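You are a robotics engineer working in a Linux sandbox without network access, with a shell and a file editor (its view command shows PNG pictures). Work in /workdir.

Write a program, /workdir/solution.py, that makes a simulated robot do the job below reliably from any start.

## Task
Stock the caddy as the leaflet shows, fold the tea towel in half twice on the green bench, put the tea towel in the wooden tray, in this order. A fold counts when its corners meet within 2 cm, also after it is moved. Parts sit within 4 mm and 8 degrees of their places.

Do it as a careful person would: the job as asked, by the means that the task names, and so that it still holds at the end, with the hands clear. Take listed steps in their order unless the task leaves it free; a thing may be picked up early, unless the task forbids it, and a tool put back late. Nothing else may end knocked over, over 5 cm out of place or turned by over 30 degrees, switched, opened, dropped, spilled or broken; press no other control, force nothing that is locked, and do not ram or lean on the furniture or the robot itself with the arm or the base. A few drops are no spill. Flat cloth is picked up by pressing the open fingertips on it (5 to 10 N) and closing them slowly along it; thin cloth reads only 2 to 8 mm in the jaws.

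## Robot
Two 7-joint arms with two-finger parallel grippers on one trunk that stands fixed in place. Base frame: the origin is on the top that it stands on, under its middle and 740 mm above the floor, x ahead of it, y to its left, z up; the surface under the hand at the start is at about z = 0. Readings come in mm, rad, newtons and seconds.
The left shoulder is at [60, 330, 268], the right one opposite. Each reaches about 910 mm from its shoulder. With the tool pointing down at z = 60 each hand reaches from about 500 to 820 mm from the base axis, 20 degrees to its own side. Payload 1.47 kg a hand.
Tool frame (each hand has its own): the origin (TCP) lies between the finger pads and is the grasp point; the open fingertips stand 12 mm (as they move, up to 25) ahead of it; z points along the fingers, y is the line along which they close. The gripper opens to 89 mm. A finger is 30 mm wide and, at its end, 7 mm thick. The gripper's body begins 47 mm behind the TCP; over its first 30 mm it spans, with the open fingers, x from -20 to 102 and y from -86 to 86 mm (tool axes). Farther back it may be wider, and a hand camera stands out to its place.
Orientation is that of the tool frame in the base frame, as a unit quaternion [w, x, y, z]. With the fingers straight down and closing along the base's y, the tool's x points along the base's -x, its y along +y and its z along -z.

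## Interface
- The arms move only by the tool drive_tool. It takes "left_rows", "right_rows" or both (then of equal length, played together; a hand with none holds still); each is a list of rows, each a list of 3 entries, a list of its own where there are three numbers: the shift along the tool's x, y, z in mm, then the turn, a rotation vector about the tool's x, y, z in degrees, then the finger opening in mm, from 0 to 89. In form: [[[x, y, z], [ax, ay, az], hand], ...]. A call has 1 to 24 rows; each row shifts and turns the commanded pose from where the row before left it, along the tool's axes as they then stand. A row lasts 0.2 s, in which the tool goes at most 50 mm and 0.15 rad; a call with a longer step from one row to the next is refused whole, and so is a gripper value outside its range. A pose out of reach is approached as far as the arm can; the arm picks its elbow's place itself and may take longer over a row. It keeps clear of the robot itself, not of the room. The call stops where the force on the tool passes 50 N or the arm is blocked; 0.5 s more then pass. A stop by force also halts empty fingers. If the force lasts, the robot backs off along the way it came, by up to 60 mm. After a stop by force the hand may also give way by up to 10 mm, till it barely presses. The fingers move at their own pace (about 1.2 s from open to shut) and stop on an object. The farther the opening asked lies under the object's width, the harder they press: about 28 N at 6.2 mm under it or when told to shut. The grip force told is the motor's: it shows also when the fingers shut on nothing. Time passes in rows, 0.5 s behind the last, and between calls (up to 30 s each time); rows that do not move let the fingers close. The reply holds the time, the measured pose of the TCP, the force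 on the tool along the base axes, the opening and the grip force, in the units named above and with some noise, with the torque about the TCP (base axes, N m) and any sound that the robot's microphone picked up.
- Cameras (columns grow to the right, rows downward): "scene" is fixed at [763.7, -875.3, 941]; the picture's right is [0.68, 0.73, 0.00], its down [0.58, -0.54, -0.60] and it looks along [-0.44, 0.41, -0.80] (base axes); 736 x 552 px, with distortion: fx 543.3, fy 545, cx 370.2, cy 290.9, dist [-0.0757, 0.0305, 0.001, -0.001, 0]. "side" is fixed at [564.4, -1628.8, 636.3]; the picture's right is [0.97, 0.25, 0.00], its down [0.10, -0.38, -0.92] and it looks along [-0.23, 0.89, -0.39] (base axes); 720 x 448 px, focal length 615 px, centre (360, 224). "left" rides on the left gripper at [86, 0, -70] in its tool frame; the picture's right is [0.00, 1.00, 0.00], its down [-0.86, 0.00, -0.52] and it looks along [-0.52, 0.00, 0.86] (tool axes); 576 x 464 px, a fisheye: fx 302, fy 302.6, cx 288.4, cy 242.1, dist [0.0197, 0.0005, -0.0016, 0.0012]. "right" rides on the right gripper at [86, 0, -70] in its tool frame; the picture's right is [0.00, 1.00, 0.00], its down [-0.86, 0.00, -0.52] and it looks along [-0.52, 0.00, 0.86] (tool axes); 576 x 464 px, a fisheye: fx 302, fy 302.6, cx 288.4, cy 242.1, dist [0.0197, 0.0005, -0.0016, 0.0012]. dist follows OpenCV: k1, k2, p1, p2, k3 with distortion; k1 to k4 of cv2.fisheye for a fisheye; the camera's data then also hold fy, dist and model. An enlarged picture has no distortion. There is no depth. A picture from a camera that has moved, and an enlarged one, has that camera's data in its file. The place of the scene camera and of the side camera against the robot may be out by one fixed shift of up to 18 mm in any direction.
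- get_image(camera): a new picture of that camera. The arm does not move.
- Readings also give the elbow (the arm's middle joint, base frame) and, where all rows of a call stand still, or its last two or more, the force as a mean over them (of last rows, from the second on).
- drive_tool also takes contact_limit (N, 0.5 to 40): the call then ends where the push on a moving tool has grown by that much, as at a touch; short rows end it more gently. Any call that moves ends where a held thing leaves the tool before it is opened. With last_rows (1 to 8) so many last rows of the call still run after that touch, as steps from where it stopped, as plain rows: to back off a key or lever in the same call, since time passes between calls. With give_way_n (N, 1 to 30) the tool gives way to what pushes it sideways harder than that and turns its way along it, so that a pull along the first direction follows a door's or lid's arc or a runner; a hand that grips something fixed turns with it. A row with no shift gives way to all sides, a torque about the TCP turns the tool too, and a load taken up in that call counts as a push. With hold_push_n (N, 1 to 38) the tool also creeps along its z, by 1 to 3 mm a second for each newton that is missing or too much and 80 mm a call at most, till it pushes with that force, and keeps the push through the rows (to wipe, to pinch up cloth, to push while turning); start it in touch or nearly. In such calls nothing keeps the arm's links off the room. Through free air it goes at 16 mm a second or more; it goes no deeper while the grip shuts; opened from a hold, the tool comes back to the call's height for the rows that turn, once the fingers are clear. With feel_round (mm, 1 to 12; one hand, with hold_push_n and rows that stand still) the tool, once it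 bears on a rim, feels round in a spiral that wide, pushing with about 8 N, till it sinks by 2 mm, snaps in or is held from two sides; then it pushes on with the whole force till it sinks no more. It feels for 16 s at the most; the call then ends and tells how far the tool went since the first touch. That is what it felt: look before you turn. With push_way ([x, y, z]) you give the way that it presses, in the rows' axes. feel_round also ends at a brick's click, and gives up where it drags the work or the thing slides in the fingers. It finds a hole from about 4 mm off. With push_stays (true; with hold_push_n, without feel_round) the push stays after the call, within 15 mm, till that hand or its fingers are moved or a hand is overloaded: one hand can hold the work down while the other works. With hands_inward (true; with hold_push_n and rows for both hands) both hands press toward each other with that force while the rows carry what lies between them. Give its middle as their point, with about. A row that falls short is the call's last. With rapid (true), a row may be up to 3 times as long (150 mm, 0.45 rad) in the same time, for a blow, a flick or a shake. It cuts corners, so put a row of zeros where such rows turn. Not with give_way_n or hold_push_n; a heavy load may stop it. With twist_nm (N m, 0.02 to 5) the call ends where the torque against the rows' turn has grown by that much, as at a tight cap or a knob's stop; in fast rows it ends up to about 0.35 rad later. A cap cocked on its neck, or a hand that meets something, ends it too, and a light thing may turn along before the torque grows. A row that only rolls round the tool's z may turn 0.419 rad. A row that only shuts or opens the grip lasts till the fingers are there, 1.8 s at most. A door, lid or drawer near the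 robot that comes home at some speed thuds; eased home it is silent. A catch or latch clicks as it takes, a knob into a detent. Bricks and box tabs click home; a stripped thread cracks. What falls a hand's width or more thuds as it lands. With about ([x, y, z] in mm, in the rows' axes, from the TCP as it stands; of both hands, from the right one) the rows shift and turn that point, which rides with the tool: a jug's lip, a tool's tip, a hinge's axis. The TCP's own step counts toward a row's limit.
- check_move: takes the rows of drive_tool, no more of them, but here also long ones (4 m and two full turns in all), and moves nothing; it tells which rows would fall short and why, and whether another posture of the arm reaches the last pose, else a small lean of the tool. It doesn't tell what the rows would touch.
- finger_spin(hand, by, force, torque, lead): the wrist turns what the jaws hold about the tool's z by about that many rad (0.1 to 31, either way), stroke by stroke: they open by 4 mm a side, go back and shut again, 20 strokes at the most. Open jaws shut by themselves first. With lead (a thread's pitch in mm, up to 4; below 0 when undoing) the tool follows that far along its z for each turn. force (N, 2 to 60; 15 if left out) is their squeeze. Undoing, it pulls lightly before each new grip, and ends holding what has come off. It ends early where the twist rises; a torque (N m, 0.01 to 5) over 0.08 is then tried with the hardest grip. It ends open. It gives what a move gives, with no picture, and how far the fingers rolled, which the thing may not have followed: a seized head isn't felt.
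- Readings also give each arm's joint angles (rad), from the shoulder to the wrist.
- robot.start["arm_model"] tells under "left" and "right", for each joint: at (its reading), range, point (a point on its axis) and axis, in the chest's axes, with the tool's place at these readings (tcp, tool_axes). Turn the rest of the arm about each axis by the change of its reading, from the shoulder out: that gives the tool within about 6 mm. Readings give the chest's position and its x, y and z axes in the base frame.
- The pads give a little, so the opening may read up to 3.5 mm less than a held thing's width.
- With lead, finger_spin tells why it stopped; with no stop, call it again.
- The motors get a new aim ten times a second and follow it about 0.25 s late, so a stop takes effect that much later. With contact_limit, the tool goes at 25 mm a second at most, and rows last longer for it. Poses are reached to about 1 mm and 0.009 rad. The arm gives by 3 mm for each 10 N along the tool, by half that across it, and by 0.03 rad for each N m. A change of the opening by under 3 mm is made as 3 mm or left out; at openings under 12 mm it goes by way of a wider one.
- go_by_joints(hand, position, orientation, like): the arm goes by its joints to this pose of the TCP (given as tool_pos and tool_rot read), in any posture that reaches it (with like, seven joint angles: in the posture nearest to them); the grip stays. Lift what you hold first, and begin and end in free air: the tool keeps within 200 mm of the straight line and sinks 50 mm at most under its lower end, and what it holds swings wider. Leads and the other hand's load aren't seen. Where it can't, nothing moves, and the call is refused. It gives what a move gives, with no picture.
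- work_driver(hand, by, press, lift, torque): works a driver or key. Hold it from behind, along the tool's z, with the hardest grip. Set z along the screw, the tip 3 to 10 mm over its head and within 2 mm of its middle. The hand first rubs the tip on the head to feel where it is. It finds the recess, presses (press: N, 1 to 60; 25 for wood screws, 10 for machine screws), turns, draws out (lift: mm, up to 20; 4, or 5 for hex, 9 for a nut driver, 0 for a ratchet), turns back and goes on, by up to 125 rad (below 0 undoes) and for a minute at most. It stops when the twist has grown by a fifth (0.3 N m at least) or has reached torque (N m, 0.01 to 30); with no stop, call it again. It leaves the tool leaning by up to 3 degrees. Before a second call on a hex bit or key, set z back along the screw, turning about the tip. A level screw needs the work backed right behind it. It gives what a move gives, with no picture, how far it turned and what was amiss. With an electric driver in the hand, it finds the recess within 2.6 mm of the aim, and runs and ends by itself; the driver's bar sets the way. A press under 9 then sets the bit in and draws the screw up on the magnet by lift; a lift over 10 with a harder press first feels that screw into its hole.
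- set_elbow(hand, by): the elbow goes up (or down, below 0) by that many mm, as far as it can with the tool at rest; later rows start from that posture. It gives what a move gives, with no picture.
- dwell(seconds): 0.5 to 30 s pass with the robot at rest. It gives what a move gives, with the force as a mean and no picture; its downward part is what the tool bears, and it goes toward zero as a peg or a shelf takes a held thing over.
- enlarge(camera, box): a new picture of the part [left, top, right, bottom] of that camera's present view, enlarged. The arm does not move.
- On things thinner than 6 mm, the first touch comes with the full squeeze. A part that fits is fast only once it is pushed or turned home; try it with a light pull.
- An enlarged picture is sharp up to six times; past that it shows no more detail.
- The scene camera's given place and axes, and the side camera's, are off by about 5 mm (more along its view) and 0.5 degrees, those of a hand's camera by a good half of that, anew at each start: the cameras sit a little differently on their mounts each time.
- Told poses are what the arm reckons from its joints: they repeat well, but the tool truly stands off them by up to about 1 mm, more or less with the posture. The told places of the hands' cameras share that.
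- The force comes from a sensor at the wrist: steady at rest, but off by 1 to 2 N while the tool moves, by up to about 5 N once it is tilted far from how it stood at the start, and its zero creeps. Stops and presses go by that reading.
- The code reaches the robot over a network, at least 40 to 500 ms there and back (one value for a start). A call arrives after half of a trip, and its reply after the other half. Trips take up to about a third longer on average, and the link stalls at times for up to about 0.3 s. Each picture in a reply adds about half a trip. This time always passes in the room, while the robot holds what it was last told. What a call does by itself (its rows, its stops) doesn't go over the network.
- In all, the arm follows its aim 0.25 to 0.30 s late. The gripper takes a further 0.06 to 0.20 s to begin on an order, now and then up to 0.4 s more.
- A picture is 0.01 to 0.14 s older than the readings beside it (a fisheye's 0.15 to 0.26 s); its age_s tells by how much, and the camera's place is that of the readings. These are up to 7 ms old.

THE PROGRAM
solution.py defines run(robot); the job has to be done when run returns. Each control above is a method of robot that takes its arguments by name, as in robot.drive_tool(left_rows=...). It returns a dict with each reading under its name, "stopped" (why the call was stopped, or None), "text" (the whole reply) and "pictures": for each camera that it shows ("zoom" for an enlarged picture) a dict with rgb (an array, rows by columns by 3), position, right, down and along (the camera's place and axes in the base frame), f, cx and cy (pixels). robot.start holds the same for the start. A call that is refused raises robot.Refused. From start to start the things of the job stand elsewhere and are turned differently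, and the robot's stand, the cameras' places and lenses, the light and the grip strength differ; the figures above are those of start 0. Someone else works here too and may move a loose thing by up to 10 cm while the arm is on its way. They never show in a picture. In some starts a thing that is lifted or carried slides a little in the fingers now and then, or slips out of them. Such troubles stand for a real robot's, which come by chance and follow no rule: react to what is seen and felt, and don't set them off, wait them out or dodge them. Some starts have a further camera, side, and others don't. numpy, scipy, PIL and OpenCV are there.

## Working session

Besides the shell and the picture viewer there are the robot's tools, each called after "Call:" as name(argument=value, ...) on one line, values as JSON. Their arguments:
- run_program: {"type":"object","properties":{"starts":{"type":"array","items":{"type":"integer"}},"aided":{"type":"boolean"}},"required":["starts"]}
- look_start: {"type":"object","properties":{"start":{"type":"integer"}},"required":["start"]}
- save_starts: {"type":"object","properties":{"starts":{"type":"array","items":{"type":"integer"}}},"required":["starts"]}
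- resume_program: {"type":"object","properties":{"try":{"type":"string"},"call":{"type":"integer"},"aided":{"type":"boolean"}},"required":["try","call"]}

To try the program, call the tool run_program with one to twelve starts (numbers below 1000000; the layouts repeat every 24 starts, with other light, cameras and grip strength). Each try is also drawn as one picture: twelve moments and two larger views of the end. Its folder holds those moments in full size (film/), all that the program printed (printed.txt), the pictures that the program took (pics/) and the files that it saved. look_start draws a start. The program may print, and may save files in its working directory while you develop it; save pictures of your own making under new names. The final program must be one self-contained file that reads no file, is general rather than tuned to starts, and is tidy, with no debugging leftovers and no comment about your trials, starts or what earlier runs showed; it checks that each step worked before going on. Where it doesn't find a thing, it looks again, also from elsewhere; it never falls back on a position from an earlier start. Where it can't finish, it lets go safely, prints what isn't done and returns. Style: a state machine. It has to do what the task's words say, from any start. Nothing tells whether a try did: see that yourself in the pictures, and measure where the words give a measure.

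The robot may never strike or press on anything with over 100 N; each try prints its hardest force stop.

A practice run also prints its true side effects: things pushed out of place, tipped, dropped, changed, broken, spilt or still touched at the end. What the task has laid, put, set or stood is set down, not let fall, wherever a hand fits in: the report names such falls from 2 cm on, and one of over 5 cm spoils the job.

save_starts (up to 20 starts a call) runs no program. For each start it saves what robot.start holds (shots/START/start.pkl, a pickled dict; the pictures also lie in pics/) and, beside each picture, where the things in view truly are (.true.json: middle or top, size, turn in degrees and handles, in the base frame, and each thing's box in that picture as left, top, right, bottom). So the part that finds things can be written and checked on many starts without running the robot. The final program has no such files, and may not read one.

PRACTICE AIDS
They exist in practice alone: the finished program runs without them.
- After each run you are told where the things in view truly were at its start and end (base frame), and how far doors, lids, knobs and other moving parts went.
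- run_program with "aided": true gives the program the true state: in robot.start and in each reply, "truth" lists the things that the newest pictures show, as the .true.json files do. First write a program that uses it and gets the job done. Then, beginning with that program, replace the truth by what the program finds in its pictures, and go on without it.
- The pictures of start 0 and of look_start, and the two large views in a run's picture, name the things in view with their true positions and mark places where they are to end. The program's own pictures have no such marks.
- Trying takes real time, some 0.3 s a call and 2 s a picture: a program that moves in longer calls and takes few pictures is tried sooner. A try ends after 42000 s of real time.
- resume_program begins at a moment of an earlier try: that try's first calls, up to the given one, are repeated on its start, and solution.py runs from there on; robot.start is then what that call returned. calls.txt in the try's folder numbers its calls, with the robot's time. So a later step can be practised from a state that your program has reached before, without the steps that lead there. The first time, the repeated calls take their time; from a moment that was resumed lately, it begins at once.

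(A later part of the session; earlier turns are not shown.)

```bash
cd /workdir; ls; ls src dev bak; cat dev/mk2.sh; wc -l src/*.py
```

```text
__pycache__
bak
dev
pics
runs
shots
solution.py
src
start0
tmp
bak:
src_020
src_021
src_022
src_024
src_025
src_027

dev:
base.py
base2.py
brief.sh
cad1.py
cad2.py
cadonly.py
data.py
exp3.py
exp4.py
exp5.py
exp6.py
exp7.py
ids.py
kin.py
last.sh
lay.py
log.py
logs.sh
mk.sh
mk2.sh
mock.py
mock2.py
mock3.py
mock4.py
mont.py
mot.py
towel.py
truth.py
tw.py
util.py
var.py
vis.py

src:
p0_head.py
p1_geom.py
p2_things.py
p3_plan.py
p4_move.py
p5_pic.py
p6_find.py
p7_stock.py
p8_fold.py
p9_run.py
#!/bin/bash
# mk2.sh files...  (src parts + dev files)
cd /workdir; cat src/p*.py > solution.py; for f in "$@"; do cat dev/$f >> solution.py; done; python3 -m py_compile solution.py
   24 src/p0_head.py
  148 src/p1_geom.py
  154 src/p2_things.py
  229 src/p3_plan.py
   70 src/p4_move.py
  219 src/p5_pic.py
  299 src/p6_find.py
  323 src/p7_stock.py
  298 src/p8_fold.py
   31 src/p9_run.py
 1795 total
```

```bash
cd /workdir; cat src/p0_head.py src/p1_geom.py src/p2_things.py
```

```text
"""Stocks the paint caddy, folds the tea towel in half twice and lays it in the wooden tray.

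Lengths are in mm and angles in degrees, in the base frame, unless said otherwise.
"""
import contextlib
import copy
import itertools
import time
from dataclasses import dataclass, replace
from functools import cached_property

import cv2
import numpy as np
from scipy import ndimage, stats
from scipy.spatial.transform import Rotation

HANDS = ("left", "right")
UP = np.array([0.0, 0.0, 1.0])


class Trouble(Exception):
    """A step did not work out; the message says what was seen or felt."""


# ------------------------------------------------------------------------------------ geometry

CORNERS = np.array([(1, 1), (-1, 1), (-1, -1), (1, -1)])


def vec(*values):
    return np.array(values, float)


def unit(vector):
    return vector / np.linalg.norm(vector, axis=-1, keepdims=True)


def length(vector):
    return float(np.linalg.norm(vector))


def heading(angle):
    """The level unit vector at this angle from the base's x."""
    return vec(np.cos(np.radians(angle)), np.sin(np.radians(angle)), 0)


def angle_of(vector):
    return float(np.degrees(np.arctan2(vector[1], vector[0])))


def angle_between(a, b):
    return float(np.degrees(np.arctan2(length(np.cross(a, b)), np.dot(a, b))))


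def wrapped(angle):
    return (angle + 180) % 360 - 180


def rotation(vector):
    """The matrix of a rotation vector (rad)."""
    return cv2.Rodrigues(np.asarray(vector, float))[0]


def turn_of(matrix):
    """The rotation vector (rad) of a matrix."""
    return Rotation.from_matrix(matrix).as_rotvec()


def swing(start, end):
    """The least rotation vector (rad) that takes one direction into another."""
    normal = np.cross(start, end)
    return normal / max(length(normal), 1e-12) * np.radians(angle_between(start, end))


def across(axis):
    """Two unit vectors square to the axis and to each other."""
    first = unit(np.cross(axis, np.eye(3)[np.argmin(np.abs(axis))]))
    return first, np.cross(axis, first)


def grid(first, second):
    return np.stack(np.meshgrid(first, second, indexing="ij"), -1).reshape(-1, 2)


def at_height(points, height):
    return np.column_stack([points, np.full(len(points), height)])


def circle(count):
    angles = np.linspace(0, 2 * np.pi, count, endpoint=False)
    return np.column_stack([np.cos(angles), np.sin(angles), np.zeros(count)])


def hanging(camera_side, lean=0.0, toward=0.0):
    """Tool axes, fingers down, with the camera on one side and the wrist leaning to a heading."""
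    side = heading(camera_side)
    upright = np.column_stack([side, np.cross(-UP, side), -UP])
    return rotation(np.radians(lean) * np.cross(UP, heading(toward))) @ upright


def fingertip(opening):
    """How far the fingertips stand ahead of the TCP; they swing on links as they close."""
    return float(np.sqrt(55.0 ** 2 - (opening / 2 - 8.2) ** 2) - 30)


@dataclass(frozen=True)
class Pose:
    p: np.ndarray
    R: np.ndarray

    def outer(self, points):
        """Takes points from this frame into the base frame."""
        return np.asarray(points) @ self.R.T + self.p

    def inner(self, points):
        """Takes points from the base frame into this frame."""
        return (np.asarray(points) - self.p) @ self.R

    def moved(self, shift):
        return Pose(self.p + shift, self.R)

    def raised(self, height):
        return self.moved(height * UP)

    def backed(self, distance):
        return self.moved(-distance * self.R[:, 2])


ORIGIN = Pose(np.zeros(3), np.eye(3))


def level_pose(x, y, angle):
    return Pose(vec(x, y, 0), rotation(np.radians(angle) * UP))


def fingertips_at(point, axes, opening):
    """The tool pose that has the middle between the fingertips at this point."""
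    return Pose(np.asarray(point, float), axes).backed(fingertip(opening))


def split_axes(axes):
    """Tool axes as a lean (rotation vector) and the camera's side before leaning."""
    lean = swing(-UP, axes[:, 2])
    return lean, angle_of(rotation(-lean) @ axes[:, 0])


def blend(start, end, shares, long_way=False):
    """Poses between two poses: lean and roll change evenly, the roll by the short or long way."""
    (lean0, side0), (lean1, side1) = split_axes(start.R), split_axes(end.R)
    roll = wrapped(side1 - side0)
    if long_way:
        roll -= 360 * np.sign(roll)
    return [Pose(start.p + s * (end.p - start.p), rotation(lean0 + s * (lean1 - lean0)) @ hanging(side0 + s * roll))
            for s in shares]


def rows_needed(start, end, step, turn=0.12):
    """How many rows the way between two poses takes, at a step (mm) and a turn (rad) a row."""
    (lean0, side0), (lean1, side1) = split_axes(start.R), split_axes(end.R)
    angle = np.hypot(length(lean1 - lean0), np.radians(wrapped(side1 - side0)))
    return max(1, int(np.ceil(max(length(end.p - start.p) / step, angle / turn))))


def stepped(poses, step=40.0):
    """The poses, one a row, that lead through the given ones; the first is left out."""
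    rows = []
    for start, end in zip(poses, poses[1:]):
        count = rows_needed(start, end, step)
        rows += blend(start, end, np.arange(1, count + 1) / count)
    return rows


# -------------------------------------------------------------------------------------- things

@dataclass(frozen=True)
class Kind:
    """A round part, measured from its foot: the end that goes into the caddy."""
    name: str
    bands: tuple        # (from, to, radius, colour)
    seams: tuple        # (where, radius) of lines round it
    ends: tuple         # (where, radius, rounding) of its ends
    mouth: float        # the radius of the opening in its top, if it has one
    grip: float         # where the fingertips reach down to when it stands
    width: float        # what the fingers close on there

    @property
    def radius(self):
        return self.bands[0][2]

    @property
    def height(self):
        return self.bands[-1][1]

    @property
    def colour(self):
        return self.bands[0][3]

    def beyond(self, depth):
        """What is left to see of it when it is sunk so deep."""
        return replace(self, bands=tuple((max(start, depth), end, *rest) for start, end, *rest in self.bands if end > depth),
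                       seams=tuple(seam for seam in self.seams if seam[0] > depth), ends=self.ends[1:])


def bottle(colour):
    return Kind(f"{colour} bottle",
                bands=((0, 13.7, 16.25, colour), (13.7, 49.7, 16.5, "white"), (49.7, 78, 16.35, colour),
                       (80, 100, 12.85, "white")),
                seams=((13.7, 16.5), (49.7, 16.5), (80, 12.85)), ends=((0, 16.25, 0.75), (100, 12.85, 0.8)),
                mouth=0, grip=84, width=25)


BRUSH = Kind("brush", bands=((0, 106, 6.0, "yellow"), (106, 130, 5.0, None), (130, 143, 4.0, "wood"),
                             (143, 150, 2.0, None)),
             seams=((105.6, 5.9), (129, 4.5)), ends=((0, 6.0, 3.3),), mouth=0, grip=92, width=12)
BEAKER = Kind("beaker", bands=((0, 70, 25.1, "blue"),), seams=(), ends=((0, 25.1, 2.1), (70, 25.1, 0)),
              mouth=22, grip=40, width=50)
BOTTLES = {colour: bottle(colour) for colour in ("purple", "orange", "black")}


@dataclass(frozen=True)
class Part:
    kind: Kind
    foot: np.ndarray
    axis: np.ndarray

    def at(self, distance):
        return self.foot + np.multiply.outer(distance, self.axis)

    @property
    def middle(self):
        return self.at(self.kind.height / 2)

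    @property
    def lean(self):
        return angle_between(self.axis, UP)

    @property
    def frame(self):
        return Pose(self.foot, np.column_stack([*across(self.axis), self.axis]))

    def relative_to(self, pose):
        return Part(self.kind, pose.inner(self.foot), self.axis @ pose.R)

    def carried_by(self, pose):
        return Part(self.kind, pose.outer(self.foot), pose.R @ self.axis)

    def skin(self):
        """Points spread over the part's surface."""
        first, second = across(self.axis)
        rings = []
        for start, end, radius, _ in self.kind.bands:
            angles = np.linspace(0, 2 * np.pi, max(6, int(radius)), endpoint=False)
            ring = radius * (np.outer(np.cos(angles), first) + np.outer(np.sin(angles), second))
            rings += [self.at(s) + ring for s in np.linspace(start, end, int((end - start) / 10) + 2)]
        return np.vstack(rings + [self.at(self.kind.height)])


@dataclass(frozen=True)
class Hole:
    """A hole in the caddy's frame, whose x runs along the caddy, away from the beaker's hole."""
    x: float
    y: float
    radius: float
    floor: float

    @property
    def depth(self):
        return CADDY_TOP - self.floor


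@dataclass(frozen=True)
class Cloth:
    """The towel as it is seen to lie, open or folded: its points, and the rectangle round them."""
    points: np.ndarray
    pose: Pose
    size: np.ndarray

    def farthest(self, frame, x, y):
        """Its outermost point in a direction; both are given in a frame."""
        points = frame.inner(self.points)
        return points[(points @ (x, y, 0)).argmax()]

    @property
    def corners(self):
        return np.array([self.farthest(self.pose, *corner)[:2] for corner in CORNERS])

    def middle_at(self, x):
        """Its middle line's point at this distance along it."""
        return self.points[np.abs(self.pose.inner(self.points)[:, 0] - x) < 20].mean(0)


TRAY_SIZE = (230.0, 190.0)
TRAY_TOP = 30.0
REST_TOP = 16.0
CADDY_SIZE = (240.0, 112.0)
CADDY_TOP = 45.0
BEAKER_HOLE = Hole(-85, -18, 25.5, 20)
BOTTLE_HOLES = tuple(Hole(x, -18, 17.1, 20) for x in (-20, 36, 92))
BRUSH_HOLES = tuple(Hole(x, 34, 6.5, 8) for x in (-20, 36, 92))
HOLES = (BEAKER_HOLE,) + BOTTLE_HOLES + BRUSH_HOLES

# The leaflet stands aslant. Its frame lies on the bench under the middle of its lower edge, and
# SHEET has its x along that edge and its y up the page. PLAN is the caddy as drawn from above.
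SHEET = Pose(vec(0, 0, 5), rotation(np.radians((60, 0, 0))))
SHEET_SIZE = (420.0, 300.0)
PLAN_MIDDLE, PLAN_SCALE = vec(134.2, 63.8), 0.51


def mouth_of(caddy, hole):
    return caddy.outer(vec(hole.x, hole.y, CADDY_TOP))


def seated(kind, caddy, hole):
    return Part(kind, caddy.outer(vec(hole.x, hole.y, hole.floor)), UP)


def caddy_skin(caddy):
    top = grid(np.linspace(-0.5, 0.5, 21), np.linspace(-0.5, 0.5, 10)) * CADDY_SIZE
    return caddy.outer(at_height(top, CADDY_TOP))


def leaflet_skin(leaflet):
    page = grid(np.linspace(-0.5, 0.5, 22), np.linspace(0, 1, 16)) * SHEET_SIZE
    return leaflet.outer(SHEET.outer(at_height(page, 0)))
```

```bash
cd /workdir; cat src/p3_plan.py src/p4_move.py
```

```text
# ------------------------------------------------------------------------------------ planning

ELBOW_BACK_LIMIT = -90.0        # the walls behind the bench and to its left
ELBOW_LEFT_LIMIT = 400.0
LINK_ROOMS = (105, 105, 65, 65, 65)     # round the axes of the arm's links, from the shoulder out
JAW_PLAY = 12.0                 # by how much the jaws open wider than a part that they go round
LEAST_ROOM = 6.0                # between the hand and other things
AMPLE_ROOM = 18.0
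APPROACH = 70.0                 # how far above a grasp the hand stops to look
CARRY_HEIGHT = 60.0
HOVER = 16.0                    # how far above the caddy's top a part stops to be lined up


class Kinematics:
    """One arm's joints, to foresee the postures that it takes along a way."""

    def __init__(self, start, hand):
        model, chest = start["arm_model"][hand], vec(*start["chest position"])
        self.rest, self.range = np.array(model["at"]), np.array(model["range"])
        self.points, self.axes = np.array(model["point"]) + chest, unit(np.array(model["axis"]))
        self.tool = Pose(np.array(model["tcp"]) + chest, np.array(model["tool_axes"]).T)

    def forward(self, joints):
        """The tool's pose, and a point and the axis of each joint."""
        turned, shifted, points, axes = np.eye(3), np.zeros(3), [], []
        for point, axis, angle in zip(self.points, self.axes, joints - self.rest):
            points.append(turned @ point + shifted)
            axes.append(turned @ axis)
            turned = turned @ rotation(axis * angle)
            shifted = points[-1] - turned @ point
        return Pose(turned @ self.tool.p + shifted, turned @ self.tool.R), np.array(points), np.array(axes)

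    def solve(self, pose, joints, tries=25):
        """The joints nearest to the given ones that reach the pose and their points, or None."""
        for _ in range(tries):
            tool, points, axes = self.forward(joints)
            error = np.r_[(pose.p - tool.p) / 300, cv2.Rodrigues(pose.R @ tool.R.T)[0].ravel()]
            if np.abs(error).max() < 3e-3:
                return joints, points
            jacobian = np.vstack([np.cross(axes, tool.p - points).T / 300, axes.T])
            error *= min(1.0, 0.2 / length(error))
            change = jacobian.T @ np.linalg.solve(jacobian @ jacobian.T + 1e-3 * np.eye(6), error)
            joints = np.clip(joints + change, *self.range.T)
        return None

    def follow(self, poses, joints, obstacles):
        """The joints after these poses; None if one is out of reach or the arm meets something."""
        for pose in poses:
            solution = self.solve(pose, joints)
            if solution is None:
                return None
            jump = np.abs(solution[0] - joints).max()
            joints, points = solution
            slack = np.minimum(joints - self.range[:, 0], self.range[:, 1] - joints).min()
            links = zip([0.75 * points[1] + 0.25 * points[2], *points[2:6]], points[2:7], LINK_ROOMS)
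            if (slack < 0.06 or jump > 0.5 or joints[3] > 2.9 or joints[5] < 0.2
                    or length(points[5] - points[0]) > 635
                    or points[2:4, 0].min() < ELBOW_BACK_LIMIT or points[2:4, 1].max() > ELBOW_LEFT_LIMIT
                    or points[3:, 2].min() < 100
                    or any(distance_to_line(obstacles, start, end) < room for start, end, room in links)):
                return None
        return joints


def distance_to_line(points, start, end):
    way = end - start
    shares = np.clip((points - start) @ way / max(way @ way, 1e-9), 0, 1)
    return np.sqrt(((points - start - shares[:, None] * way) ** 2).sum(1).min(initial=1e9))


def hand_boxes(opening):
    """Boxes round one half of the hand: least and greatest x, y and z in the tool frame."""
    tip, pad = fingertip(opening), opening / 2
    return np.array([
        [(-15, pad, tip - 10), (15, pad + 7, tip)],             # fingertip
        [(-15, pad, tip - 38), (15, pad + 14, tip - 10)],       # finger
        [(-17, pad, tip - 56), (17, pad + 28, tip - 38)],       # finger joint
        [(-17, 0, -77), (17, 52 + 0.4 * opening, tip - 56)],    # links
        [(-22, 0, -100), (32, 52, -47)],                        # body
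        [(-33, 0, -160), (41, 52, -100)],
        [(-54, 0, -130), (-31, 24, -86)],                       # plug
        [(30, 0, -135), (108, 14, -68)],                        # camera
        [(-45, 0, -290), (45, 45, -160)]], float)               # wrist


def clearance(poses, opening, obstacles, load=None):
    """The least distance of the obstacles from the hand, and from its load, at these poses."""
    boxes = hand_boxes(opening)
    middles, halves = boxes.mean(1), (boxes[:, 1] - boxes[:, 0]) / 2
    least = 100.0
    for pose in poses:
        points = pose.inner(obstacles)
        if load is not None:
            least = min(least, distance_to_line(points, load.foot, load.at(load.kind.height)) - load.kind.radius)
        points[:, 1] = np.abs(points[:, 1])
        points = points[points[:, 1] < 140]
        beyond = np.maximum(np.abs(points[:, None] - middles) - halves, 0)
        least = min(least, np.sqrt((beyond ** 2).sum(2).min(initial=1e9)))
        upward = np.abs(pose.R[2]) * (1, -1, 1)
        lowest = pose.p[2] + middles @ (pose.R[2, 0], upward[1], pose.R[2, 2]) - halves @ np.abs(upward)
        least = min(least, lowest[2:].min())
    return least


def detours(start, end):
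    """Ways between two poses, ever higher: arches, and ways straight up, across and down."""
    shares = np.linspace(0, 1, 6)
    for rise, long_way in itertools.product((0, 40, 80, 130, 180), (False, True)):
        inner = blend(start, end, shares, long_way)[1:-1]
        yield [start, *[pose.raised(rise) for pose in inner], end]
        top = max(start.p[2], end.p[2]) + rise
        yield [start, *blend(*[pose.raised(top - pose.p[2]) for pose in (start, end)], shares, long_way), end]


def route(kinematics, joints, start, end, opening, obstacles, load=None):
    """A free way between two poses, as (poses, joints at its end); or None."""
    wanted = min(25.0, 0.8 * clearance([start, end], opening, obstacles, load))
    for corners in detours(start, end):
        poses = stepped(corners)
        if clearance(poses, opening, obstacles, load) >= wanted:
            reached = kinematics.follow(poses, joints, obstacles)
            if reached is not None:
                return poses, reached
    return None


def grip_width(load):
    """What the fingers close on: a part that was taken aslant is held by its body."""
    return load.kind.width if load.axis[2] < -0.9 else 2 * load.kind.radius


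def over(grasp, distance):
    """The pose over a grasp from which the fingers come down without a sideways sweep."""
    closing = grasp.R[:, 1]
    return grasp.moved(distance * unit(UP - closing[2] * closing))


def grasps(part):
    """Tool poses that grip the part, each with a small charge for being less handy."""
    kind = part.kind
    if part.lean < 30:
        upright = rotation(swing(UP, part.axis))
        return [(fingertips_at(part.at(kind.grip), upright @ hanging(side), kind.width), abs(side) / 90)
                for side in range(-180, 180, 15)]
    # A lying part is taken aslant, so that the hand comes from above also when the part stands.
    options = []
    for slant, roll in itertools.product((45, 38, 31, 52), (0, -12, 12, -24, 24)):
        along = part.at(min(81 - 13 * np.tan(np.radians(slant)), 0.9 * kind.height))   # between the rest's rails
        closing = rotation(np.radians(roll) * part.axis) @ unit(np.cross(part.axis, UP))
        upward = np.cross(closing, part.axis)
        z = -np.sin(np.radians(slant)) * part.axis - np.cos(np.radians(slant)) * upward
        x = -np.cos(np.radians(slant)) * part.axis + np.sin(np.radians(slant)) * upward
        depth = min(13.0, along[2] - 2.0) - (kind.radius + 14) * abs(closing[2]) * 0.6
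        axes = np.column_stack([x, np.cross(z, x), z])
        pose = fingertips_at(along - depth * upward + 15 * x, axes, 2 * kind.radius)
        options.append((pose, abs(slant - 45) / 5 + abs(roll) / 3))
    return options


def standing(load, foot, axes):
    """The tool pose, with axes near the given ones, that stands its load upright on a point."""
    axes = rotation(swing(axes @ load.axis, UP)) @ axes
    return Pose(foot - axes @ load.foot, axes)


def way_off(pose):
    """The way on which the open fingers leave a part that they have set down."""
    return [pose, pose.backed(40), pose.backed(40).raised(90)]


def landings(load, foot, obstacles, least_room=LEAST_ROOM):
    """Tool poses that stand the load on this point, the best first, each with its merit."""
    options = []
    for side in range(-180, 180, 15):
        pose = standing(load, foot, hanging(side))
        room = clearance([pose.raised(70), pose.raised(30), *way_off(pose)], grip_width(load) + 8, obstacles)
        if room > least_room:
            options.append((pose, min(room, AMPLE_ROOM) - abs(side) / 90))
    return sorted(options, key=lambda option: -option[1])


def above(landing, load, height=HOVER):
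    """The pose over a landing in which the load's foot is so much higher than the caddy."""
    return landing.raised(CADDY_TOP + height - load.carried_by(landing).foot[2])


def way_to_land(kinematics, joints, start, load, options, obstacles):
    """The way to the pose above the first of these landings that the arm can do, or None."""
    for landing, _ in options:
        high = above(landing, load, HOVER + 16)
        found = route(kinematics, joints, start, high, grip_width(load), obstacles, load)
        if found and kinematics.follow(stepped([high, *way_off(landing)]), found[1], obstacles) is not None:
            return found[0] + stepped([high, above(landing, load)], 8)
    return None


def lifted(grasp, load):
    """The pose over a grasp in which the load hangs clear of what stands on the bench."""
    return over(grasp, max(30.0, CARRY_HEIGHT - load.carried_by(grasp).skin()[:, 2].min()))


def choose_grasp(kinematics, joints, start, choices):
    """The best grasp that the arm can carry through, among choices of (part, foot, obstacles).

    Gives the part, the foot, the grasp and the way to the pose above it, or None.
    """
    options = []
    for part, foot, obstacles in choices:
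        ends = {}
        for grasp, charge in grasps(part):
            load = part.relative_to(grasp)
            room = clearance([over(grasp, d) for d in (0, 30, APPROACH)], grip_width(load) + JAW_PLAY, obstacles)
            if room > LEAST_ROOM:
                slant = round(load.axis[2], 2)
                if slant not in ends:
                    ends[slant] = landings(load, foot, obstacles)[:6]
                if ends[slant]:
                    merit = min(room, AMPLE_ROOM) - charge + ends[slant][0][1]
                    options.append((merit, part, foot, obstacles, grasp, ends[slant]))
    for _, part, foot, obstacles, grasp, ends in sorted(options, key=lambda option: -option[0])[:30]:
        load, approach = part.relative_to(grasp), over(grasp, APPROACH)
        found = route(kinematics, joints, start, approach, grip_width(load) + JAW_PLAY,
                      np.vstack([obstacles, part.skin()]))
        reached = found and kinematics.follow(stepped([approach, grasp, lifted(grasp, load)]), found[1], obstacles)
        if reached is not None and way_to_land(kinematics, reached, lifted(grasp, load), load, ends, obstacles):
            return part, foot, grasp, found[0]
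    return None




# -------------------------------------------------------------------------------------- motion

class Arms:
    """Drives the tools along poses and keeps the latest readings."""

    def __init__(self, robot):
        self.robot, self.reading = robot, robot.start
        self.opening = {hand: min(89.0, self.gap(hand)) for hand in HANDS}

    def pose(self, hand):
        w, x, y, z = self.reading[f"{hand}_tool_rot"]
        return Pose(vec(*self.reading[f"{hand}_tool_pos"]), Rotation.from_quat([x, y, z, w]).as_matrix())

    def joints(self, hand):
        return vec(*self.reading[f"{hand}_joint angles"])

    def gap(self, hand):
        return self.reading[f"{hand}_finger_gap"]

    def force(self, hand):
        return vec(*self.reading[f"{hand}_wrist_force"])

    def play(self, ways, openings=None, **options):
        """Plays poses, one a row, for each hand; tells why the robot stopped early, or None."""
        rows = {}
        for hand, poses in ways.items():
            asked = np.broadcast_to(self.opening[hand] if openings is None else openings, len(poses))
            rows[hand] = [[a.inner(b.p).tolist(), np.degrees(turn_of(a.R.T @ b.R)).tolist(), float(opening)]
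                          for a, b, opening in zip([self.pose(hand), *poses], poses, asked)]
        count = len(next(iter(rows.values())))
        for chunk in np.array_split(np.arange(count), -(-count // 24)):
            self.reading = self.robot.drive_tool(
                **{f"{hand}_rows": rows[hand][chunk[0]:chunk[-1] + 1] for hand in rows}, **options)
            self.opening.update({hand: rows[hand][chunk[-1]][2] for hand in rows})
            if self.reading["stopped"]:
                break
        return self.reading["stopped"]

    def follow(self, ways, openings=None, **options):
        """Plays poses through free air; the hands have to arrive."""
        stopped = self.play(ways, openings, **options)
        for hand, poses in ways.items():
            if stopped or length(self.pose(hand).p - poses[-1].p) > 8:
                raise Trouble(stopped or f"the {hand} hand fell short of its aim")

    def move(self, hand, *poses, step=40.0, opening=None, **options):
        self.follow({hand: stepped([self.pose(hand), *poses], step)}, opening, **options)

    def feel(self, hand, pose, step, limit):
        """Goes toward a pose until the hand meets something; tells how far it stayed away."""
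        self.play({hand: stepped([self.pose(hand), pose], step)}, contact_limit=limit)
        return length(self.pose(hand).p - pose.p)

    def grip(self, hand, opening):
        """Moves the fingers alone, and tells where they have come to rest."""
        self.play({hand: [self.pose(hand)] * 2}, opening)
        return self.gap(hand)

    def take_posture(self, hand, joints, play=0.3):
        """Swings the elbow, with the tool high and free, to be near these joints if it can."""
        pose = self.pose(hand)
        if np.abs(self.joints(hand) - joints).max() > play:
            with contextlib.suppress(self.robot.Refused):
                self.reading = self.robot.go_by_joints(
                    hand=hand, position=pose.p.tolist(), like=list(joints),
                    orientation=np.roll(Rotation.from_matrix(pose.R).as_quat(), 1).tolist())
```

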